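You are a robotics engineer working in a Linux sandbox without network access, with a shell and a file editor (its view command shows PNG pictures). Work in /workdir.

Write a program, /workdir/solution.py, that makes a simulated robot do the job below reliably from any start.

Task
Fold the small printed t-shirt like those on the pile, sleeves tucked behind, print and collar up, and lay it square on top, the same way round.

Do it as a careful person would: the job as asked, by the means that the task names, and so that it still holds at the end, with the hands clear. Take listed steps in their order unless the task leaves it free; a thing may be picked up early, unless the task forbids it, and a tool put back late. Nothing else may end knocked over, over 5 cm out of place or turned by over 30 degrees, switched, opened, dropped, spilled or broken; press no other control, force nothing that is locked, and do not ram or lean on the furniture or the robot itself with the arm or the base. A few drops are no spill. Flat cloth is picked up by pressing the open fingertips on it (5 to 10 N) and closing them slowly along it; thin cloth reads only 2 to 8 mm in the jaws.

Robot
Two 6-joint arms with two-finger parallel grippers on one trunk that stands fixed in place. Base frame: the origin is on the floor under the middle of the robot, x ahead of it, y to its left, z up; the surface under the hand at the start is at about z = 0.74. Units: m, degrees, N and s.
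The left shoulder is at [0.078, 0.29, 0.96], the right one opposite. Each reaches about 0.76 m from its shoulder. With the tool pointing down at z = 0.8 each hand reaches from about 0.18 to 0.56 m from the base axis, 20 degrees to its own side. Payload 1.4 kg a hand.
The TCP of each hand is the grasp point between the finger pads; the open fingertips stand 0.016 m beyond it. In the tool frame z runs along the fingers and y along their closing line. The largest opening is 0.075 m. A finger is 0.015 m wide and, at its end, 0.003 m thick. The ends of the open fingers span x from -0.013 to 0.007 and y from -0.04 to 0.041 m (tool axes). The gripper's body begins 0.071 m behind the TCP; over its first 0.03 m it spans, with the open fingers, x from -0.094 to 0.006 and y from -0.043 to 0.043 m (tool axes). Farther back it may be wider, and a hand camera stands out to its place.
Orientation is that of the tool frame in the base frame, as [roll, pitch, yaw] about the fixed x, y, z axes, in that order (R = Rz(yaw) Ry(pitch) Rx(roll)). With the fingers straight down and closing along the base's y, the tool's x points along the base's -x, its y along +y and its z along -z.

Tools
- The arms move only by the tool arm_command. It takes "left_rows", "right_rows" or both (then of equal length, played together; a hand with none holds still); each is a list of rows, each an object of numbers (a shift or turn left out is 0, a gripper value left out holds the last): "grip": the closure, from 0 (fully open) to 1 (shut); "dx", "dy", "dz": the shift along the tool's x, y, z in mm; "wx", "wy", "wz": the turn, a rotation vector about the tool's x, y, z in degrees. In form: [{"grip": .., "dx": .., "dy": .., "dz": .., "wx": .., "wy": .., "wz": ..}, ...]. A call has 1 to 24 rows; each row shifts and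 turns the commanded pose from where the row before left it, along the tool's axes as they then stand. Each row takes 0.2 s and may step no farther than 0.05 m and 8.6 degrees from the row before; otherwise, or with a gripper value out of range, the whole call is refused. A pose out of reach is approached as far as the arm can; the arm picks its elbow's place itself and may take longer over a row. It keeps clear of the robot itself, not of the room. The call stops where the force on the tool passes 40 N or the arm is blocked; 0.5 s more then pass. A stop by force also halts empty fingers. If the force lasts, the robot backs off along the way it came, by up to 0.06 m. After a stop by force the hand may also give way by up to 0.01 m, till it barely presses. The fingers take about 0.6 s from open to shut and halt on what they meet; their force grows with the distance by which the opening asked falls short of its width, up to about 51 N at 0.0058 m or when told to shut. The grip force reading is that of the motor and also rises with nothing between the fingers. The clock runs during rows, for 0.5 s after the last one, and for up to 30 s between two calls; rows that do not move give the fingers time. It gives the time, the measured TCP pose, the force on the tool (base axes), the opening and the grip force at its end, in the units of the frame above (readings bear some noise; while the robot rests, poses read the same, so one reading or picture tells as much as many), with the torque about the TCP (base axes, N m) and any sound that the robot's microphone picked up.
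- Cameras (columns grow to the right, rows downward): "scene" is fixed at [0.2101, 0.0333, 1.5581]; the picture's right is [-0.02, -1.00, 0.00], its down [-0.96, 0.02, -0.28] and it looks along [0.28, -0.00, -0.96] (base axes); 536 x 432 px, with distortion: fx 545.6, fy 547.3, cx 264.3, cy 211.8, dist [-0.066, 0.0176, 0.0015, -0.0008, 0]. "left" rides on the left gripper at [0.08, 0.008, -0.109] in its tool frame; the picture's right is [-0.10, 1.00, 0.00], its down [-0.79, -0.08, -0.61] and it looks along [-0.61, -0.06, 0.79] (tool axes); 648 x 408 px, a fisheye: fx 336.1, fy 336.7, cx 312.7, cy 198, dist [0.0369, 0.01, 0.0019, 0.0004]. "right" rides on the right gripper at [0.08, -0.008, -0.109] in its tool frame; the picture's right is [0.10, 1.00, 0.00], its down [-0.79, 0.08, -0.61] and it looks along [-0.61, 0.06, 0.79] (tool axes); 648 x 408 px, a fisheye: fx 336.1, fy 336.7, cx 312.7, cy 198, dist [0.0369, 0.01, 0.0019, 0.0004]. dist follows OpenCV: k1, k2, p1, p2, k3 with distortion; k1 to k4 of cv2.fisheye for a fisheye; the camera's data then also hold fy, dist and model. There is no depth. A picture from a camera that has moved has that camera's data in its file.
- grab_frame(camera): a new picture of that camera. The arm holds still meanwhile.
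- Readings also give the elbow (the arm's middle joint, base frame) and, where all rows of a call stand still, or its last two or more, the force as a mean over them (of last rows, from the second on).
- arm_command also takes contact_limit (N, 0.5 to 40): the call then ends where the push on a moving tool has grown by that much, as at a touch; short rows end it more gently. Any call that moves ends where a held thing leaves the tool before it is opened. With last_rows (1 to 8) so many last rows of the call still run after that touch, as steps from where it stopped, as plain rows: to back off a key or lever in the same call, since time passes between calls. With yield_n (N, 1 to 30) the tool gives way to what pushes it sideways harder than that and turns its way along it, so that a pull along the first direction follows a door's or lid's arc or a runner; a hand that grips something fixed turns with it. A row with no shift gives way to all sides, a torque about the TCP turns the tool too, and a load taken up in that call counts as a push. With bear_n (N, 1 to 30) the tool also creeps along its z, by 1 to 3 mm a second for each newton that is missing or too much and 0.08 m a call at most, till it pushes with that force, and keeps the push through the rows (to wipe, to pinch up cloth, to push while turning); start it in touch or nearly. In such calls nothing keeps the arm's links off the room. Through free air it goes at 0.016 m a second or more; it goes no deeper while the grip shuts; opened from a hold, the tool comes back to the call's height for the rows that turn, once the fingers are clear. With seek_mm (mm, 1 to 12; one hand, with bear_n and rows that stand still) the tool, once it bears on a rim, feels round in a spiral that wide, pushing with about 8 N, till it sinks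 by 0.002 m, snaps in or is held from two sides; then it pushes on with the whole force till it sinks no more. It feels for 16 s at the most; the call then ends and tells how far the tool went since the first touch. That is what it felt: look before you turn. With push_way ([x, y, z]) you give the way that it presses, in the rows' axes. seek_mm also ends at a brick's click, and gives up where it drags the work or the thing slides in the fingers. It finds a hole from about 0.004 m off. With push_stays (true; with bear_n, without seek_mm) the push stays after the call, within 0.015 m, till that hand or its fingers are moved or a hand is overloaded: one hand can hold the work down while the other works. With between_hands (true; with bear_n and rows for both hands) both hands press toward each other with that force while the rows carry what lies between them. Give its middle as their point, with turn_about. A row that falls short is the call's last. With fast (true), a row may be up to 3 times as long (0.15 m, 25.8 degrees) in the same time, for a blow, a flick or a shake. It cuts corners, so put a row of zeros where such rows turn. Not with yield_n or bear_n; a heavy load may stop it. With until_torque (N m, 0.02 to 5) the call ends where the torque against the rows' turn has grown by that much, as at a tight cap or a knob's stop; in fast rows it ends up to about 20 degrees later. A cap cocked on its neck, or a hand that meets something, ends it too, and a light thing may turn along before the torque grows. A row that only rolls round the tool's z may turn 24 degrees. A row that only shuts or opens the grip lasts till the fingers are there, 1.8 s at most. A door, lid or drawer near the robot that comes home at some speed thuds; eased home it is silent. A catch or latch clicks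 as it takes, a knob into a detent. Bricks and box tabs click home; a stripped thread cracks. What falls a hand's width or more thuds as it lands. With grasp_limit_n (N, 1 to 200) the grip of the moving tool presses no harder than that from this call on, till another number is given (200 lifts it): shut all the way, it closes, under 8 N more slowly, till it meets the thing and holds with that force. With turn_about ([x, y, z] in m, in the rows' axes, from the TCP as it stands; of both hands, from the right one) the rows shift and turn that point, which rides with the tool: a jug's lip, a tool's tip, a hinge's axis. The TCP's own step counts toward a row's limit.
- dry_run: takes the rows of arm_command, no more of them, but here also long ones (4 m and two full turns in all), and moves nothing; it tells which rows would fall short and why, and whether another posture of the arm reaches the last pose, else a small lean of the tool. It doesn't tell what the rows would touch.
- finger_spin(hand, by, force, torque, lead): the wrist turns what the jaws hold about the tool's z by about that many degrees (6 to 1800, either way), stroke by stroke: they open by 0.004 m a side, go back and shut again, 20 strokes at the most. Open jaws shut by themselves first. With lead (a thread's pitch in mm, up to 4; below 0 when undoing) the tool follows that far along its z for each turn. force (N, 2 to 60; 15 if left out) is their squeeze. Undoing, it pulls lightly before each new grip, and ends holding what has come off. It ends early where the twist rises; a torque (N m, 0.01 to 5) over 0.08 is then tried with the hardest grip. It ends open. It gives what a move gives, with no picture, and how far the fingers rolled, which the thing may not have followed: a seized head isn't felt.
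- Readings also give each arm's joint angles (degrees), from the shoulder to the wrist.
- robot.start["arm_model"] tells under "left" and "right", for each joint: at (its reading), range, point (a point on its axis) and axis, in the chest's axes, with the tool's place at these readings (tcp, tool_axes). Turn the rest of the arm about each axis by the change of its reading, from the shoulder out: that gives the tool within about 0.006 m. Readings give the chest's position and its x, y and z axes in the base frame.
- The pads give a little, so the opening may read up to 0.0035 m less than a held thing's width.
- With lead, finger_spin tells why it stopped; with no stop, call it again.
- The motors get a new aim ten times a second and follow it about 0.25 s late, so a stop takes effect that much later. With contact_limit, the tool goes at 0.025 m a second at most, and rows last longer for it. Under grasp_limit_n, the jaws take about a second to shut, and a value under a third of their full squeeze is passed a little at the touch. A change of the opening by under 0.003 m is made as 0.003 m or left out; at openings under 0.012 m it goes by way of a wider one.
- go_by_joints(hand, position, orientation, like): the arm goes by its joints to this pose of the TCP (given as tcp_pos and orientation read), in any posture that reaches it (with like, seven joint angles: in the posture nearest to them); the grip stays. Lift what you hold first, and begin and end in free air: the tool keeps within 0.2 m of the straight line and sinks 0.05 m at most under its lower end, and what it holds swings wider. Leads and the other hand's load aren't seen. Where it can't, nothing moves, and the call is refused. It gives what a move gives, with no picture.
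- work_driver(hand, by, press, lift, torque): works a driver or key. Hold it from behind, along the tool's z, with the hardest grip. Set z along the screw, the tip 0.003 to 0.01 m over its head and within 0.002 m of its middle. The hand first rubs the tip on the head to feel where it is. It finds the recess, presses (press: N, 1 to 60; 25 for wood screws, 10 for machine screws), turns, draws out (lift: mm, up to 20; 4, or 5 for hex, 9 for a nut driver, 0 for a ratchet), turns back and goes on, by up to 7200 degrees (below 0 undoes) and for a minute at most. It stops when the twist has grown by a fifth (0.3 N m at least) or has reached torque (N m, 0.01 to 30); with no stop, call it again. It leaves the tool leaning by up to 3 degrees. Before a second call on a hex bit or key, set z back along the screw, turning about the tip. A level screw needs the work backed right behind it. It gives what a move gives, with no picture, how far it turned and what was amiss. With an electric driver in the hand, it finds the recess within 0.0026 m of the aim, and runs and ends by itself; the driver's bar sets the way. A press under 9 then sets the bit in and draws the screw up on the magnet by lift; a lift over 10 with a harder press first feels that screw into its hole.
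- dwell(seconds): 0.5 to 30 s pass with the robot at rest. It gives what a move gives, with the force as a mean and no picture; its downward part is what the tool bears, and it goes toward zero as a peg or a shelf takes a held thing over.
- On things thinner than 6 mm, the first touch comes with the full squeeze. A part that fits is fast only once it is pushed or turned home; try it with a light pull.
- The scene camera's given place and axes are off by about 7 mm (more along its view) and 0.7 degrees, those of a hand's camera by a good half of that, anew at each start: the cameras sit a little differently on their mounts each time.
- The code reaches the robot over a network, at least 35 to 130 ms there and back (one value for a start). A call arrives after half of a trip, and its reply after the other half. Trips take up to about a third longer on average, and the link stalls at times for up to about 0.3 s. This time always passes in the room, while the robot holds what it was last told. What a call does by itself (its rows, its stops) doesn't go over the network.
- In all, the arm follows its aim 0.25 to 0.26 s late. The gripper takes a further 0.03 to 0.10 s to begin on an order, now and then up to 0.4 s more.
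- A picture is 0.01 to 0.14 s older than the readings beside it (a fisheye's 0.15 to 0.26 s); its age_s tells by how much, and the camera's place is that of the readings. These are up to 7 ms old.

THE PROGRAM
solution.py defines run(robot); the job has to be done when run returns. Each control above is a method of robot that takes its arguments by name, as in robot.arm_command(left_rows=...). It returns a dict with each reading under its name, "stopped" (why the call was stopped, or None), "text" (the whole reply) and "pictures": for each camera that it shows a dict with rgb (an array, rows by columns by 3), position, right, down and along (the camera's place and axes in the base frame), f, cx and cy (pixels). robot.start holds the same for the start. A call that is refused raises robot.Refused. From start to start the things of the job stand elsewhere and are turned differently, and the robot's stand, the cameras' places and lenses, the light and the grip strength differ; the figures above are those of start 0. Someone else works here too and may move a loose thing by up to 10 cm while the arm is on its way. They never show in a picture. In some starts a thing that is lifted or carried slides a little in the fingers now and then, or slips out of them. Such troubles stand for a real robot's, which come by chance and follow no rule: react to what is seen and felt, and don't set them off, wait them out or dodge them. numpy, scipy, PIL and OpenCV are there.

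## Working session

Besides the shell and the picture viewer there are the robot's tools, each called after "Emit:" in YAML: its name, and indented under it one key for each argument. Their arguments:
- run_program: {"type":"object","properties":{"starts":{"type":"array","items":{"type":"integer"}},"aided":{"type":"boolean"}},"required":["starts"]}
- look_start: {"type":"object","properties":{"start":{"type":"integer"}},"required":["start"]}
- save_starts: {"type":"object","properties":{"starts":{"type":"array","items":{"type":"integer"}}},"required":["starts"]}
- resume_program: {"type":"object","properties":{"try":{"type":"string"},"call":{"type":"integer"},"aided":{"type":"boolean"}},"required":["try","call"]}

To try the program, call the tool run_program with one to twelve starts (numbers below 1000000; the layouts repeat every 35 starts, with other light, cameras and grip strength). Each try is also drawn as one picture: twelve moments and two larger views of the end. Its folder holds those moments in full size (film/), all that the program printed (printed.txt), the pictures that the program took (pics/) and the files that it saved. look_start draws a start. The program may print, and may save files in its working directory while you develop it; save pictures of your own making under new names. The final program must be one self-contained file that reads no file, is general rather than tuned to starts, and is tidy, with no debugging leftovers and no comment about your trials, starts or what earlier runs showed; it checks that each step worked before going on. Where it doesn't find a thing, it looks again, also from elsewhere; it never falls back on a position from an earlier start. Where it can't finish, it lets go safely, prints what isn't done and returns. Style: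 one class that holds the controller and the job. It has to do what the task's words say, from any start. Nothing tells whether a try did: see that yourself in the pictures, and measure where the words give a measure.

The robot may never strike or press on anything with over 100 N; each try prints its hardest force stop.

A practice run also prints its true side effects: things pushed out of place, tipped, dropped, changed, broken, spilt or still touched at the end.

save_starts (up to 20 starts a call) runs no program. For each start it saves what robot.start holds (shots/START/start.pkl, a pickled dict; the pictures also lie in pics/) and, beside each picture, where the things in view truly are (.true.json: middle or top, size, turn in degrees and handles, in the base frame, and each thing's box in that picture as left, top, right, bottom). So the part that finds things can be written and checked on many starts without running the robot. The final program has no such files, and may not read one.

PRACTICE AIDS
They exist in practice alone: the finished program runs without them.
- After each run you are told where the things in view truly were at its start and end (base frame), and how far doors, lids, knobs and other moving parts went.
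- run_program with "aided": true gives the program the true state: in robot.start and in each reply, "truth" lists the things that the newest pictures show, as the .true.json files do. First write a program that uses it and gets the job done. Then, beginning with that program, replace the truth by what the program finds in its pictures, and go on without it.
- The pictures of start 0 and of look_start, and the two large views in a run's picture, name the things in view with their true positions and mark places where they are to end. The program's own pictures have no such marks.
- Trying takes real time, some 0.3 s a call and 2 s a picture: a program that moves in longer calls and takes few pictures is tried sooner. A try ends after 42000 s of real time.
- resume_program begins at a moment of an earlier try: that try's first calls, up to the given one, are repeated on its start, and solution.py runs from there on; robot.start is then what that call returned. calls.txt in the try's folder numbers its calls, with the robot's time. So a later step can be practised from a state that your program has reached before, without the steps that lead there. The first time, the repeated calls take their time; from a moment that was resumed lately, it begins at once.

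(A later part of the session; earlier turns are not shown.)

```bash
cd /workdir; ls; ls src dev; wc -l src/* dev/*.py; cat src/a_head.py
```

```text
dev
pics
runs
shots
solution.py
src
start0
dev:
base.py
cal0.py
cal1.py
cal2.py
cal3.py
cal4.py
cal5.py
cal6.py
coll.pkl
coll.py
coll2.py
fake.py
fric.py
geo.py
kin.py
lay.py
m_a.png
m_b.png
m_c.png
mont.py
mont2.py
multi.py
off.py
p1.py
p10.py
p2.py
p3.py
p4.py
p5.py
p6.py
p7.py
p8.py
p9.py
piles.py
s1.png
s2.png
sheet.png
sheet.py
steps.py
stiff.py
summ.py
t1.py
t_right_a.png
t_right_b.png
t_right_c.png
t_scene_a.png
t_scene_b.png
t_scene_c.png
tops.py

src:
a_head.py
b_arms.py
c_eyes.py
   196 src/a_head.py
   169 src/b_arms.py
    96 src/c_eyes.py
   145 dev/base.py
    21 dev/cal0.py
    17 dev/cal1.py
    49 dev/cal2.py
    23 dev/cal3.py
    31 dev/cal4.py
    37 dev/cal5.py
     8 dev/cal6.py
    60 dev/coll.py
    23 dev/coll2.py
    40 dev/fake.py
    20 dev/fric.py
    21 dev/geo.py
    49 dev/kin.py
    17 dev/lay.py
    24 dev/mont.py
    12 dev/mont2.py
    16 dev/multi.py
    21 dev/off.py
    15 dev/p1.py
    24 dev/p10.py
    50 dev/p2.py
    31 dev/p3.py
    28 dev/p4.py
    49 dev/p5.py
    43 dev/p6.py
   107 dev/p7.py
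    72 dev/p8.py
    75 dev/p9.py
     1 dev/piles.py
    19 dev/sheet.py
    22 dev/steps.py
    24 dev/stiff.py
    17 dev/summ.py
    16 dev/t1.py
    23 dev/tops.py
  1711 total
"""Folds the small printed t-shirt and lays it on the pile of folded ones.

The shirt stays print up throughout. Both hands pinch it on a fold line, lift it and lay it down
again so that what hangs on the other side ends underneath: first one side, then the other, and
last the lower half, on the pile.

A frame is (x, y, heading in degrees) on the table. In it, u runs toward the collar and v to the left.
"""
import re

import cv2
import numpy as np
from scipy import ndimage
from scipy.spatial.transform import Rotation

SIDE = {'left': 1, 'right': -1}
TABLE = 0.742
UP = np.array([0.0, 0.0, 1.0])

# The arm: joints in use, margins to their ends, friction and play (rad), stiffness (N m / rad).
JOINTS = [0, 1, 3, 4, 5, 6]
MARGIN = np.radians([[5, 5], [8, 8], [21, 6], [9, 9], [6, 6], [6, 6]])
FRICTION = np.radians([0.3, 1.0, 1.0, 1.9, 1.0, 1.3])
PLAY = np.radians([0, 0, 0, 0.35, 0.35, 0.35])
STIFFNESS = np.array([80, 80, 80, 12, 12, 12.0])
EASY_ELBOW = np.radians(38)

# The hand, in tool axes: the fingertips, the camera, and the corners of its body.
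TIP = np.array([-0.003, 0, 0.016])
LENS = np.array([0.08, 0, -0.109])
BODY = np.array([(x, side * y, z) for side in (1, -1) for x, y, z in
                 [(0.1, 0.02, -0.12), (0, 0.06, -0.055), (-0.095, 0.058, -0.06), (0, 0.04, -0.14)]])

# The left half of the flat shirt, from the middle of its hem, and of a folded one, from its centre.
FLAT_HALF = [(0, 0), (0, 0.1665), (0.26, 0.168), (0.249, 0.2045), (0.337, 0.2595), (0.346, 0.2523),
             (0.385, 0.193), (0.406, 0.153), (0.436, 0.0745), (0.441, 0.064), (0.45, 0.054),
             (0.442, 0.041), (0.4345, 0.015), (0.4345, 0)]
FOLDED_HALF = [(-0.1145, 0), (-0.1145, 0.085), (-0.105, 0.0945), (0.095, 0.0945), (0.105, 0.065),
               (0.1145, 0.054), (0.105, 0.04), (0.1, 0.015), (0.1, 0)]
HALF_WIDTH = 0.1665
PRINT_U = 0.333
FOLDED_LENGTH, FOLDED_WIDTH = 0.229, 0.189

# The estimated errors, as parts of one vector. A hand's are those of its joints (6), of the arm's
# place (3) and of its camera's mount (6). THING is the frame and height of what is looked at.
SCENE, THING, JITTER = slice(0, 6), slice(6, 10), slice(10, 16)
ERRORS = {'left': slice(16, 31), 'right': slice(31, 46)}


class Trouble(Exception):
    """A step didn't work."""


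def spin(vector):
    return cv2.Rodrigues(np.asarray(vector, float))[0]


def unspin(matrix):
    return cv2.Rodrigues(matrix)[0].ravel()


def way(heading):
    return np.array([np.cos(np.radians(heading)), np.sin(np.radians(heading))])


def heading_of(vector):
    return np.degrees(np.arctan2(vector[1], vector[0]))


def place(frame, u, v=0.0):
    """Base x and y of the frame's points (u, v)."""
    return frame[:2] + np.multiply.outer(u, way(frame[2])) + np.multiply.outer(v, way(frame[2] + 90))


def local(frame, point):
    """The (u, v) of a point in the frame."""
    return np.array([way(frame[2]), way(frame[2] + 90)]) @ (point[:2] - frame[:2])


def shifted(frame, u, v=0.0, turn=0.0):
    return np.r_[place(frame, u, v), frame[2] + turn]


def leaned(axes, heading, degrees):
    """Tool axes with the fingertips swung from straight down toward that heading."""
    return spin(np.r_[way(heading - 90), 0] * np.radians(degrees)) @ axes


def tool(yaw, tilt=0.0):
    """Tool axes for jaws that close across the heading yaw, with the fingers tilted along it."""
    return leaned(spin(UP * np.radians(yaw)) @ np.diag([-1.0, 1, -1]), yaw, tilt)


def whole(half):
    """The closed outline of which the left half is given."""
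    return np.vstack([half, np.multiply(half[-2::-1], [1, -1])])


def edge_points(half, spacing=0.006):
    """Points along an outline and their outward normals."""
    corners, points, normals = whole(half), [], []
    for start, end in zip(corners[:-1], corners[1:]):
        along = end - start
        count = int(np.linalg.norm(along) / spacing)
        points += [start + (k + 0.5) / count * along for k in range(count)]
        normals += [np.array([-along[1], along[0]]) / np.linalg.norm(along)] * count
    return np.array(points), np.array(normals)


def project(picture, points):
    """Pixels of points in the base frame; far outside the picture where the lens doesn't see them."""
    x, y, z = ((points - picture['position']) @ picture[axis] for axis in ('right', 'down', 'along'))
    k = picture['dist']
    if picture['model'] == 'fisheye':
        radius = np.maximum(np.hypot(x, y), 1e-9)
        angle = np.arctan2(radius, z)
        gain = angle * np.polyval([k[3], k[2], k[1], k[0], 1], angle ** 2) / radius
        column, row, seen = x * gain, y * gain, angle < 1.35
    else:
        a, b = x / np.maximum(z, 1e-3), y / np.maximum(z, 1e-3)
        square = a * a + b * b
        gain = np.polyval([k[4], k[1], k[0], 1], square)
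        column = a * gain + 2 * k[2] * a * b + k[3] * (square + 2 * a * a)
        row = b * gain + k[2] * (square + 2 * b * b) + 2 * k[3] * a * b
        seen = square < 1
    pixels = np.stack([picture['f'] * column + picture['cx'], picture['fy'] * row + picture['cy']], -1)
    return np.where(seen[..., None], pixels, -1000.0)


def sample(picture, pixels):
    """The picture's colours at these pixels; NaN outside it and on a hand camera's own fingers."""
    columns, rows = pixels[..., 0].astype('f4'), pixels[..., 1].astype('f4')
    colours = cv2.remap(picture['smooth'], columns, rows, cv2.INTER_LINEAR, borderValue=[np.nan] * 3)
    if picture['model'] == 'fisheye':
        aside = np.maximum(0, np.abs(columns - picture['cx']) - 18 - 1250 * picture['opening'])
        colours[rows - picture['cy'] > np.minimum(1.15 * aside - 55, 85)] = np.nan
    return colours


def top_view(picture, frame, height, us, vs):
    """The picture as seen from above, with a row for each u and a column for each v."""
    flat = place(frame, *np.meshgrid(us, vs, indexing='ij'))
    return sample(picture, project(picture, np.dstack([flat, np.full(flat.shape[:2], height)])))


def find_edges(picture, points, normals, reach):
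    """Looks across each point's edge, within reach pixels, for a step from dark to light.

    Gives which were found, the direction looked in, and the edge's place along that direction.
    """
    pixels = project(picture, points)
    along = project(picture, points + 0.002 * np.cross(UP, normals)) - pixels
    across = along[:, ::-1] * [-1, 1] / np.maximum(np.linalg.norm(along, axis=1, keepdims=True), 1e-9)
    offsets = np.arange(-reach - 3, reach + 4.0)
    light = sample(picture, pixels[:, None] + offsets[:, None] * across[:, None]).max(-1)
    steps = np.nan_to_num((light[:, 4:-2] - light[:, 2:-4]) * (light[:, 6:] + 8 > 1.45 * (light[:, :-6] + 8)))
    steps *= 1 - 0.5 * (offsets[3:-3] / reach) ** 2
    best = np.clip(steps.argmax(1), 1, 2 * reach - 1)
    before, peak, after = (steps[np.arange(len(best)), best + k] for k in (-1, 0, 1))
    found = (np.minimum(before, after) > 0) & (peak >= np.maximum(before, after))
    offset = best - reach + 0.5 * (before - after) / np.minimum(before - 2 * peak + after, -1e-6)
    return found & np.isfinite(light[:, reach + 3]), across, (pixels * across).sum(1) + offset


def find_prints(view, cell):
    """The coloured prints on dark cloth in a top view: (row, column, area, the cloth's brightness)."""
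    view = np.nan_to_num(view)
    light = view.max(-1)
    colour = light - view.min(-1)
    vivid = (colour > 0.5 * light) & (colour > 45)
    near = lambda metres: np.ones((2 * int(metres / cell / 2) + 1,) * 2, 'u1')
    labels, count = ndimage.label(cv2.morphologyEx(vivid.astype('u1'), cv2.MORPH_CLOSE, near(0.02)))
    prints = []
    for label in range(1, count + 1):
        blob = labels == label
        area = blob.sum() * cell ** 2
        if not 0.003 < area < 0.016:
            continue
        rim = (cv2.dilate(blob.astype('u1'), near(0.045)) > cv2.dilate(blob.astype('u1'), near(0.02))) & (light > 0)
        if rim.any() and np.percentile(light[rim], 75) < 0.5 * np.percentile(light[blob], 75):
            warmth = np.maximum(view[..., 0] - view[..., 2], 0) * blob
            prints.append((*ndimage.center_of_mass(warmth), area, np.median(light[rim])))
    return prints


def obstacles(point):
    """How deep a point lies in the table, the robot's stand and an arm's base, and the ways out."""
    yield TABLE + 0.026 - point[2], UP
    depths = np.array([0.185 - point[0], 0.46 - abs(point[1]), 0.882 - point[2]])
    face = depths.argmin()
    yield depths[face], np.eye(3)[face] * (np.sign(point[1]) if face == 1 else 1)
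    out = np.array([point[0] - 0.055, point[1] - 0.3 * np.sign(point[1]), 0])
    if point[2] < 1.05:
        yield 0.085 - np.linalg.norm(out), out / np.linalg.norm(out)
```

```bash
cd /workdir; cat src/b_arms.py src/c_eyes.py
```

```text
class ShirtFolder:
    """The controller of the two arms, what their cameras measure, and the job."""

    def __init__(self, robot):
        self.robot, self.reading = robot, robot.start
        self.arms = {hand: self.arm_from(robot.start['arm_model'][hand]) for hand in SIDE}
        self.errors, self.doubt = np.zeros(46), np.zeros((46, 46))
        self.doubt[SCENE, SCENE] = np.diag([0.007, 0.007, 0.012, 0.012, 0.012, 0.012]) ** 2
        for hand in SIDE:
            spread = np.diag(np.r_[np.radians([0.3, 0.2, 0.25, 2.8, 1.6, 2.2]), [0.004] * 3, [0.003] * 3, [0.005] * 3])
            # The fingertips are nearly where they read in the posture of the start.
            spread[6:9, 3:6] = -self.chain(hand, self.joints(hand))[2][:3, 3:] @ spread[3:6, 3:6]
            self.doubt[ERRORS[hand], ERRORS[hand]] = spread @ spread.T
        self.commanded, self.goal, self.posture, self.pressing = {}, {}, {}, {}
        self.slack = {hand: np.zeros(6) for hand in SIDE}
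        self.start_from_reading()

    # ---- The arms ----

    def arm_from(self, model):
        chest = np.array(self.reading['chest position'])
        limits = np.radians(np.array(model['range'])[JOINTS])
        axes = np.array(model['axis'])[JOINTS]
        tool_axes = spin(unspin(np.array(model['tool_axes']).T))
        return {'at': np.radians(np.array(model['at'])[JOINTS]), 'points': np.array(model['point'])[JOINTS] + chest,
                'axes': axes / np.linalg.norm(axes, axis=1, keepdims=True), 'tool': tool_axes,
                'tip': model['tcp'] + chest + tool_axes @ TIP,
                'low': limits[:, 0] + MARGIN[:, 0], 'high': limits[:, 1] - MARGIN[:, 1]}

    def joints(self, hand):
        return np.radians(np.array(self.reading[hand + '_joint angles'])[JOINTS])

    def chain(self, hand, joints):
        """The fingertips' place, the tool's axes and their Jacobian, as the motors would read them."""
        arm = self.arms[hand]
        turn, shift, points, axes = np.eye(3), np.zeros(3), [], []
        for axis, point, angle in zip(arm['axes'], arm['points'], joints - arm['at']):
            points.append(turn @ point + shift)
            axes.append(turn @ axis)
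            step = spin(axis * angle)
            turn, shift = turn @ step, shift + turn @ (point - step @ point)
        tip = turn @ arm['tip'] + shift
        return tip, turn @ arm['tool'], np.hstack([np.cross(axes, tip - points), axes]).T

    def true_chain(self, hand, joints, errors=None):
        """The same as they truly are, by the estimated errors."""
        errors = (self.errors if errors is None else errors)[ERRORS[hand]]
        tip, axes, jacobian = self.chain(hand, joints + errors[:6])
        return tip + errors[6:9], axes, jacobian

    def distance(self, hand, point):
        """How far a point lies from the axis of that arm's base."""
        return np.linalg.norm(point[:2] - self.arms[hand]['points'][0, :2])

    def solve(self, hand, tip, axes, joints):
        """Joint angles that put the fingertips there. The tool's axes give way to reach and obstacles."""
        low, high = self.arms[hand]['low'], self.arms[hand]['high']
        weights = np.array([1, 1, 1, 0.02, 0.02, 0.02])
        joints = np.clip(joints, low, high)
        for _ in range(60):
            now, now_axes, jacobian = self.true_chain(hand, joints)
            misses = list(weights * np.r_[tip - now, unspin(axes @ now_axes.T)])
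            slopes = list(jacobian * weights[:, None])
            if joints[2] < EASY_ELBOW:
                misses.append(0.02 * (EASY_ELBOW - joints[2]))
                slopes.append(0.02 * np.eye(6)[2])
            for lever in (BODY - TIP) @ now_axes.T:
                for depth, out in obstacles(now + lever):
                    if depth > 0:
                        misses.append(0.3 * depth)
                        slopes.append(0.3 * np.r_[out, np.cross(lever, out)] @ jacobian)
            misses, slopes = np.array(misses), np.array(slopes)
            free, step = np.ones(6, bool), np.zeros(6)
            while free.any():
                part = slopes[:, free]
                step[free] = np.linalg.solve(part.T @ part + 1e-4 * np.eye(free.sum()),
                                             part.T @ (misses - slopes[:, ~free] @ step[~free]))
                beyond = free & ((joints + step < low) | (joints + step > high))
                if not beyond.any():
                    break
                step[beyond] = (np.clip(joints + step, low, high) - joints)[beyond]
                free &= ~beyond
            size = np.abs(step).max()
            joints = np.clip(joints + step * min(1, 0.25 / max(size, 1e-9)), low, high)
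            if size < 4e-4:
                break
        return joints

    def start_from_reading(self):
        """Takes the measured poses as the commanded ones, as the robot does after a stop."""
        for hand in SIDE:
            axes = Rotation.from_euler('xyz', self.reading[hand + '_orientation'], degrees=True).as_matrix()
            self.commanded[hand] = (np.array(self.reading[hand + '_tcp_pos']), axes)
            self.posture[hand], self.pressing[hand] = self.joints(hand), 0.0
            self.goal[hand] = self.true_chain(hand, self.posture[hand])[:2]

    def aim(self, hand, tip, axes, press):
        """The TCP pose to command so that the soft joints come to rest there, pressing down so hard."""
        joints = self.solve(hand, tip, axes, self.posture[hand])
        lever = self.true_chain(hand, joints)[2][2]
        give = -lever / STIFFNESS * min(press, 0.042 / (lever ** 2 / STIFFNESS).sum())
        moved = joints - self.posture[hand] + (give if press > self.pressing[hand] else 0)
        self.slack[hand] = np.clip(self.slack[hand] + moved / np.radians(0.8), -1, 1)
        self.posture[hand], self.pressing[hand] = joints, press
        tip, axes, _ = self.chain(hand, joints + (FRICTION + PLAY) * self.slack[hand] + give)
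        return tip - axes @ TIP, axes

    def rows_to(self, hands, point):
        """The rows that take these hands from their goals to a point of a path."""
        start = {hand: self.goal[hand] + (self.pressing[hand],) for hand in hands}
        for hand in hands:
            if hand in point:
                self.goal[hand] = (np.array(point[hand][0], float), point[hand][1])
        shift = {hand: self.goal[hand][0] - start[hand][0] for hand in hands}
        turn = {hand: unspin(start[hand][1].T @ self.goal[hand][1]) for hand in hands}
        count = int(np.ceil(max([point.get('rows', 1)]
                                + [np.linalg.norm(shift[hand]) / point.get('step', 0.045) for hand in hands]
                                + [np.linalg.norm(turn[hand]) / np.radians(7) for hand in hands]) - 1e-6))
        rows = []
        for share in np.arange(1, count + 1) / count:
            steps = {}
            for hand in hands:
                (tip, axes, press), (tcp, tcp_axes) = start[hand], self.commanded[hand]
                press += share * (point.get('press', 0) - press)
                self.commanded[hand] = self.aim(hand, tip + share * shift[hand], axes @ spin(share * turn[hand]), press)
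                steps[hand] = (tcp_axes, self.commanded[hand][0] - tcp, unspin(tcp_axes.T @ self.commanded[hand][1]))
            parts = 1 + int(max(max(np.linalg.norm(move) / 0.0495, np.linalg.norm(twist) / np.radians(8.5))
                                for _, move, twist in steps.values()))
            for part in range(parts):
                row = {}
                for hand, (axes, move, twist) in steps.items():
                    values = np.r_[1000 * move @ axes @ spin(twist * part / parts), np.degrees(twist)] / parts
                    row[hand] = dict(zip(('dx', 'dy', 'dz', 'wx', 'wy', 'wz'), values.tolist()))
                    if 'opening' in point:
                        row[hand]['grip'] = 1 - point['opening'] / 0.075
                rows.append(row)
        return rows

    def send(self, rows, **options):
        """Plays rows of both hands. Gives why the call ended early, or None."""
        self.reading = self.robot.arm_command(**{hand + '_rows': [row[hand] for row in rows] for hand in rows[0]},
                                              **options)
        return self.reading['stopped'] or ('out of reach' if 'out of reach' in self.reading['text'] else None)

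    def move(self, *path):
        """Follows a path of points {hand: (fingertips' place, tool axes)}, taking it up again after a stop.

        A point may also give the step (m) or least number of rows to it, the jaws' opening and a press (N).
        """
        hands = [hand for hand in SIDE if any(hand in point for point in path)]
        for _ in range(4):
            rows = [(index, row) for index, point in enumerate(path) for row in self.rows_to(hands, point)]
            for first in range(0, len(rows), 24):
                stop = self.send([row for _, row in rows[first:first + 24]])
                if stop:
                    break
            else:
                return
            self.start_from_reading()
            if 'reach' not in stop and 'blocked' not in stop:
                raise Trouble(stop)
            row = re.search(r'row (\d+)', self.reading['text'])
            path = path[rows[min(first + (int(row[1]) - 1 if row else 0), len(rows) - 1)][0]:]
        raise Trouble(stop)

    def set_jaws(self, hands, opening, **options):
        if self.send([{hand: {'grip': 1 - opening / 0.075} for hand in hands}], **options):
            self.start_from_reading()

    # ---- The cameras ----

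    def look(self, camera):
        picture = dict(self.robot.grab_frame(camera=camera)['pictures'][camera], name=camera)
        picture.update({key: np.array(picture[key], float) for key in ('position', 'right', 'down', 'along')})
        picture['smooth'] = cv2.GaussianBlur(picture['rgb'].astype('f4'), (0, 0), 0.9)
        if camera in SIDE:
            picture.update(joints=self.joints(camera), play=PLAY * self.slack[camera],
                           opening=self.reading[camera + '_opening'])
        return picture

    def corrected(self, picture, errors=None):
        """The picture with its camera's place and axes put right by the estimated errors."""
        errors = self.errors if errors is None else errors
        if picture['name'] in SIDE:
            hand, mount = picture['name'], errors[ERRORS[picture['name']]][9:]
            read_tip, read_axes, _ = self.chain(hand, picture['joints'])
            tip, axes, _ = self.true_chain(hand, picture['joints'] - picture['play'] + errors[JITTER], errors)
            position = tip + axes @ (read_axes.T @ (picture['position'] - read_tip) + mount[:3])
            turn = axes @ spin(mount[3:]) @ read_axes.T
        else:
            position, turn = picture['position'] + errors[SCENE][:3], spin(errors[SCENE][3:])
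        return dict(picture, position=position, **{axis: turn @ picture[axis] for axis in ('right', 'down', 'along')})

    def expect(self, frame, height, spread):
        """Makes a new thing the one that is looked at, with the spread of its x, y, heading and height."""
        self.errors[THING] = np.r_[frame, height]
        self.doubt[THING], self.doubt[:, THING] = 0, 0
        self.doubt[THING, THING] = np.diag(spread) ** 2

    def align(self, picture, half, thick=False):
        """Refines the thing's frame and the errors by its outline in the picture; tells whether that fitted.

        Of a thick thing only the edges count whose sides face away from the camera.
        """
        def laid(errors):
            frame, height = errors[THING][:3], errors[THING][3]
            return np.c_[place(frame, *outline.T), np.full(len(outline), height)]

        def offsets(errors):
            return ((project(self.corrected(picture, errors), laid(errors)) * across).sum(1) - edges)[found]

        outline, normals = edge_points(half)
        doubt = self.doubt.copy()
        doubt[JITTER], doubt[:, JITTER] = 0, 0
        doubt[JITTER, JITTER] = np.eye(6) * np.radians(0.25) ** 2
        prior, before = np.linalg.inv(doubt), self.errors.copy()
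        before[JITTER] = 0
        errors = before.copy()
        own = np.r_[THING, JITTER, ERRORS[picture['name']]] if picture['name'] in SIDE else np.r_[THING, SCENE]
        for reach in (45, 35, 25, 15, 8, 5, 4):
            view, points = self.corrected(picture, errors), laid(errors)
            outward = np.c_[place(np.r_[0, 0, errors[THING][2]], *normals.T), np.zeros(len(points))]
            found, across, edges = find_edges(view, points, outward, reach)
            shown = np.isfinite(sample(view, project(view, points)[None])[0, :, 0])
            if thick:
                shown &= ((points - view['position']) * outward).sum(1) > 0.05
            found &= shown
            if found.sum() < 20:
                return False
            scale, slopes = max(0.8, reach / 6), np.zeros((found.sum(), len(errors)))
            misses = offsets(errors)
            for k in own:
                slopes[:, k] = (offsets(errors + 1e-5 * np.eye(len(errors))[k]) - misses) / 1e-5
            for _ in range(3):
                weights = 1 / (1 + (misses / scale) ** 2) / (3 * scale) ** 2
                information = prior + slopes.T @ (slopes * weights[:, None])
                errors -= np.linalg.solve(information, slopes.T @ (weights * misses) + prior @ (errors - before))
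                misses = offsets(errors)
        if (np.abs(misses) < 2).sum() < 0.6 * shown.sum():
            return False
        errors[JITTER] = 0
        self.errors, self.doubt = errors, np.linalg.inv(information)
        return True

    def prints_in(self, picture, height):
        """The prints that a picture shows, taken to lie at that height: (place, area, the cloth's brightness)."""
        cell = 0.003
        xs, ys = np.arange(0.15, 0.9, cell), np.arange(-0.75, 0.5, cell)
        view = top_view(self.corrected(picture), np.zeros(3), height, xs, ys)
        return [(np.array([xs[0], ys[0]]) + cell * np.array([row, column]), area, level)
                for row, column, area, level in find_prints(view, cell)]

    def best_fit(self, picture, height, half, print_u):
        """The frame in which an outline round one of the picture's prints is darkest inside and lightest outside."""
        outline, normals = edge_points(half)
        view, best = self.corrected(picture), (0.0, None)
        for centre, _, level in self.prints_in(picture, height):
            for heading in range(-180, 180, 3):
                frame = shifted(np.r_[centre, heading], -print_u)
                rims = np.array([place(frame, *(outline + out * normals).T) for out in (-0.018, 0.018)])
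                light = sample(view, project(view, np.dstack([rims, np.full(rims.shape[:2], height)]))).max(-1)
                score = np.mean((light[0] < 1.5 * level) & (light[1] > 1.5 * level))
                best = max(best, (score, frame), key=lambda pair: pair[0])
        return best
```

```bash
cd /workdir; cat dev/p9.py; cat dev/fake.py
```

```text
def run(robot):
    c=Ctl(robot); Z=0.742
    T=[t for t in robot.start['truth'] if t['name'].startswith('small')][0]
    no=int(os.getcwd().split('start')[-1]); fake='fake' in os.getcwd()
    V=dict(H1=0.24,H2=0.155,roll=20,v=0.08,pull=0.004,un=0.022,uf=0.39,rot=20,over=0.008,vh=0.064)
    V.update(VARS.get(no,{})); c.note(V); v=V['v']
    a=ang(np.array(T['neck'][:2])-T['centre'][:2]); S=Fr(T['centre'][:2]-0.231*way(a),a)
    px,py,pa=PILES[no%35]; P=Fr(np.array([px,py])-0.115*way(pa),pa,0.803)
    BASE={h:np.array([0.06,0.3*sg]) for h,sg in SIDE.items()}
    ASIDE={h:([0.3,0.42*sg,1.0],ori(10*sg)) for h,sg in SIDE.items()}
    def view(tag):
        c.move([{'right':view_pose(np.r_[P(0.115,0),0.82],-45),'grip':0,'step':0.048}],tag='view')
        for t in robot.grab_frame(camera='right').get('truth',[]):
            if t['name'].startswith('small'): c.note('TRUTH',tag,t['centre'],t['own_corners'],t['neck'],t['top_z']); return t
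    def up(hands,g=0.7):
        c.grip(hands,[g]); return {h:(c.goal[h][0]+[0,0,0.08],c.goal[h][1]) for h in hands}
    def grasp(h,p,a):
        d=p-BASE[h]; t=np.interp(np.linalg.norm(d),[0.44,0.57,0.65],[0,30,40])
        y=a+np.clip(ang(d)-a,-1,1)*min(abs(ang(d)-a),max(0,t-20))
        return ori(y,t,y)
    def tuck(F,D,sg,near,far,Hh,mix,over):
        uf=V['uf']
        while np.linalg.norm(F(uf,sg*v)-BASE[far])>0.655: uf-=0.005
        us={near:V['un'],far:uf}; R0={h:grasp(h,F(u,sg*v),F.a) for h,u in us.items()}
        y=F(V['un'],sg*v)[1]*SIDE[far]; need=np.interp(y,[-0.05,0.08],[0,38])
        R0[near]=ori(F.a,np.interp(F(V['un'],sg*v)[0],[0.22,0.29],[-20,0]),F.a)
        side=lambda G:SIDE[far]*G.ev
        if need>8:
            c.move([{far:ASIDE[far],near:(np.r_[F(V['un'],sg*v),0.86],R0[near]),'step':0.048}],tag='over')
            c.pinch({near:(F(V['un'],sg*v),R0[near])})
            c.move([{near:(np.r_[F(V['un'],sg*v),Z+0.01],lean(R0[near],side(F),need)),far:(np.r_[F(uf,sg*v)+0.08*side(F),0.88],R0[far]),'step':0.048}],tag='lean')
            c.pinch({far:(F(uf,sg*v),R0[far])})
        else:
            c.move([{h:(np.r_[F(u,sg*v+0.06*SIDE[h]),0.88],R0[h]) for h,u in us.items()}],tag='over')
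            c.pinch({h:(F(u,sg*v),R0[h]) for h,u in us.items()})
        def f(G,d,z,r,pull=1,**k):
            w={}
            for h,u in us.items():
                p=G(u+pull*V['pull']*(1 if h==far else -1),sg*(v+d)); R=spin([0,0,np.radians(G.a-F.a)])@R0[h]
                l=-sg*SIDE[far]*r*V['roll']
                if h==near: l=max(l,np.interp(p[1]*SIDE[far]-0.003*G.a*SIDE[far],[-0.14,-0.04,0.07],[-35,0,38]))
                w[h]=(np.r_[p,Z+z],lean(R,side(G),l))
            return dict(w,**k)
        M=F.mix(D,mix); back=Hh-0.03
        c.move([f(F,-0.025,0.06,0.3,step=0.03),f(F.mix(M,0.5),-0.6*back,Hh*0.9,0.7,step=0.035),f(M,-back,Hh,1,step=0.035),f(M,-back,Hh,1,n=1)],tag='lift'); c.truth('hang')
        c.move([f(M,-back+0.01,Hh-0.025,1,step=0.02),f(D,-0.045,0.075,1,step=0.022),f(D,over-0.012,0.03,1,step=0.02),f(D,over,0.018,1,step=0.02)],tag='lay')
        c.move([up(H),dict(ASIDE,step=0.048)],tag='aside'); return c.truth('tucked')
    sg=-1 if S(0.2,0)[1]>-0.012 else 1; far,near=('left','right')[::sg]
    D=Fr([0.235,-sg*0.035],sg*V['rot'])
    if sg<0:
        gap=min((P(u,0.095)-D(0,-v))@-D.ev for u in (0,0.23))
        if gap<0.06: D=Fr(D.o+[0,0.06-gap],D.a)
    T=tuck(S,D,sg,near,far,V['H1'],1,0.0)
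    F=D
    if not fake:
        k=np.array(T['own_corners'])[:,:2]; n=np.array(T['neck'][:2]); a=ang(n-k[0 if sg<0 else 1])-sg*np.degrees(np.arctan2(0.1665,0.435)); F=Fr(k[0 if sg<0 else 1]+sg*0.1665*way(a+90),a)
    T=tuck(F,F,-sg,near,far,V['H2'],1,V['over'])
    if not fake: n=np.array(T['neck'][:2]); a=ang(n-T['centre'][:2]); F=Fr(n-0.432*way(a),a)
    R=lambda G,h:ori(G.a-SIDE[h]*90,33,G.a-SIDE[h]*90); u=0.218; vh=V['vh']
    f=lambda G,u,z,w=vh+0.003,**k: dict({h:(np.r_[G(u,s*w),G.z+z],R(G,h)) for h,s in SIDE.items()},**k)
    c.move([f(F,u,0.15,vh+0.04,step=0.048)],tag='over')
    c.pinch({h:(F(u,s*vh),R(F,h)) for h,s in SIDE.items()})
    L=0.215; D=P
    while np.linalg.norm(D(L+0.025,vh)-BASE['left'])>0.768: D=Fr(D(0,0.003),D.a,D.z)
    c.move([f(F,u+0.01,0.12,step=0.03),f(F,u+0.02,L+0.10),f(D,L+0.025,L+0.04,step=0.035),f(D,L+0.025,L+0.035,n=2)],tag='lift')
    c.move([f(D,L+0.025,L,step=0.02),f(D,0.035,0.035,step=0.025),f(D,0.015,0.025,step=0.02)],tag='lay')
    c.move([up(H),dict(left=([0.38,0.15,1.0],ori(-20)),right=(np.r_[P(0.12,-0.05),1.0],ori(P.a+30)),step=0.048)],tag='aside'); view('laid')
    off=(D.o-P.o)@P.ev
    if off>0.015:
        p=D(0.105,-0.06); Rr=ori(P.a-90*0,0)
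        c.pinch({'right':(p,Rr)},z=0.812,opening=0.04)
        c.move([{'right':(np.r_[p,0.822],Rr),'step':0.01},{'right':(np.r_[p-off*P.ev,0.822],Rr),'step':0.012}],tag='drag')
        c.move([up(['right'])],tag='up'); view('dragged')
VARS={3:{},38:dict(H1=0.30,roll=0),73:dict(H1=0.19,roll=35),0:dict(H2=0.175),35:dict(rot=12,v=0.085,over=0.015),6:{},41:dict(roll=35,H2=0.14,pull=0.008),
 8:{},14:dict(H1=0.30),24:dict(un=0.035),5:dict(H1=0.19),22:dict(roll=0)}
# kinematic stand-in for the robot: checks row limits and shows planning errors
import sys,pickle,json,os,numpy as np,importlib.util,time
from scipy.spatial.transform import Rotation as Rot
def load(path):
    sp=importlib.util.spec_from_file_location('sol',path); m=importlib.util.module_from_spec(sp); sp.loader.exec_module(m); return m
class Fake:
    class Refused(Exception): pass
    def __init__(s,i):
        s.start=pickle.load(open(f'/workdir/shots/{i%35}/start.pkl','rb')); T={}
        for c in ('scene','left','right'):
            for t in json.load(open(f'/workdir/shots/{i%35}/pics/000_{c}.true.json'))['things']: T[(t['name'],tuple(t['centre']))]=t
        s.start['truth']=list(T.values()); s.now=dict(s.start); s.now['text']=''
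        s.P={h:(np.array(s.now[h+'_tcp_pos']),Rot.from_euler('xyz',s.now[h+'_orientation'],degrees=True).as_matrix()) for h in('left','right')}
    def arm_command(s,left_rows=None,right_rows=None,**k):
        n=0
        for h,rows in(('left',left_rows),('right',right_rows)):
            if not rows: continue
            assert len(rows)<=24; n=len(rows); p,R=s.P[h]
            for r in rows:
                d=np.array([r.get(a,0) for a in('dx','dy','dz')])/1000; w=np.array([r.get(a,0) for a in('wx','wy','wz')])
                assert np.linalg.norm(d)<=0.05 and np.linalg.norm(w)<=8.6,(d,w)
                p=p+R@d; R=R@Rot.from_rotvec(np.radians(w)).as_matrix()
                if 'grip' in r: s.now[h+'_opening']=max(0.003,0.075*(1-r['grip']))
            s.P[h]=(p,R); s.now[h+'_tcp_pos']=p.tolist(); s.now[h+'_orientation']=Rot.from_matrix(R).as_euler('xyz',degrees=True).tolist()
        s.now['time']=round(s.now['time']+0.2*n+0.5,1); return dict(s.now)
    def grab_frame(s,camera): return dict(pictures={camera:s.start['pictures'][camera]},truth=s.start['truth'])
if __name__=='__main__':
    m=load('/workdir/solution.py'); sys.path.insert(0,'/workdir/dev'); import coll; S,B=pickle.load(open('/workdir/dev/coll.pkl','rb'))
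    cmd=m.Ctl.command; log=m.Ctl.log; Q=[]; W=[]
    def c2(s,h,*a,**k):
        r=cmd(s,h,*a,**k); Q.append([coll.frames(s.arm[x],s.q[x],m.SIDE[x]) for x in m.H]); return r
    def l2(s,tag):
        if Q:
            F=np.array(Q); g=coll.gap(F[:,0],F[:,1],S); b=np.minimum(coll.body(F[:,0],S,B),coll.body(F[:,1],S,B)); z=min((coll.centres(F[:,i],S)[:,16:,2]-S[16:,3]).min() for i in (0,1))-0.74
            if g.min()<0.025 or b.min()<0.012 or z<0.012: W.append('%s@%.0f arm%.0f(%.1f) body%.0f(%.1f) z%.0f'%(tag,s.last['time'],g.min()*1000,g.argmin()/len(g),b.min()*1000,b.argmin()/len(b),z*1000))
        Q.clear(); log(s,tag)
    m.Ctl.command=c2; m.Ctl.log=l2
    for i in map(int,sys.argv[1:]):
        d=f'/tmp/fake/start{i}'; os.system(f'rm -rf {d}; mkdir -p {d}'); os.chdir(d); t=time.time(); f=Fake(i); m.run(f)
        print(i,'cpu %.1f'%(time.time()-t),'sim',f.now['time'],[l.strip() for l in open('log.txt') if 'short' in l][:4],W); W.clear()
```

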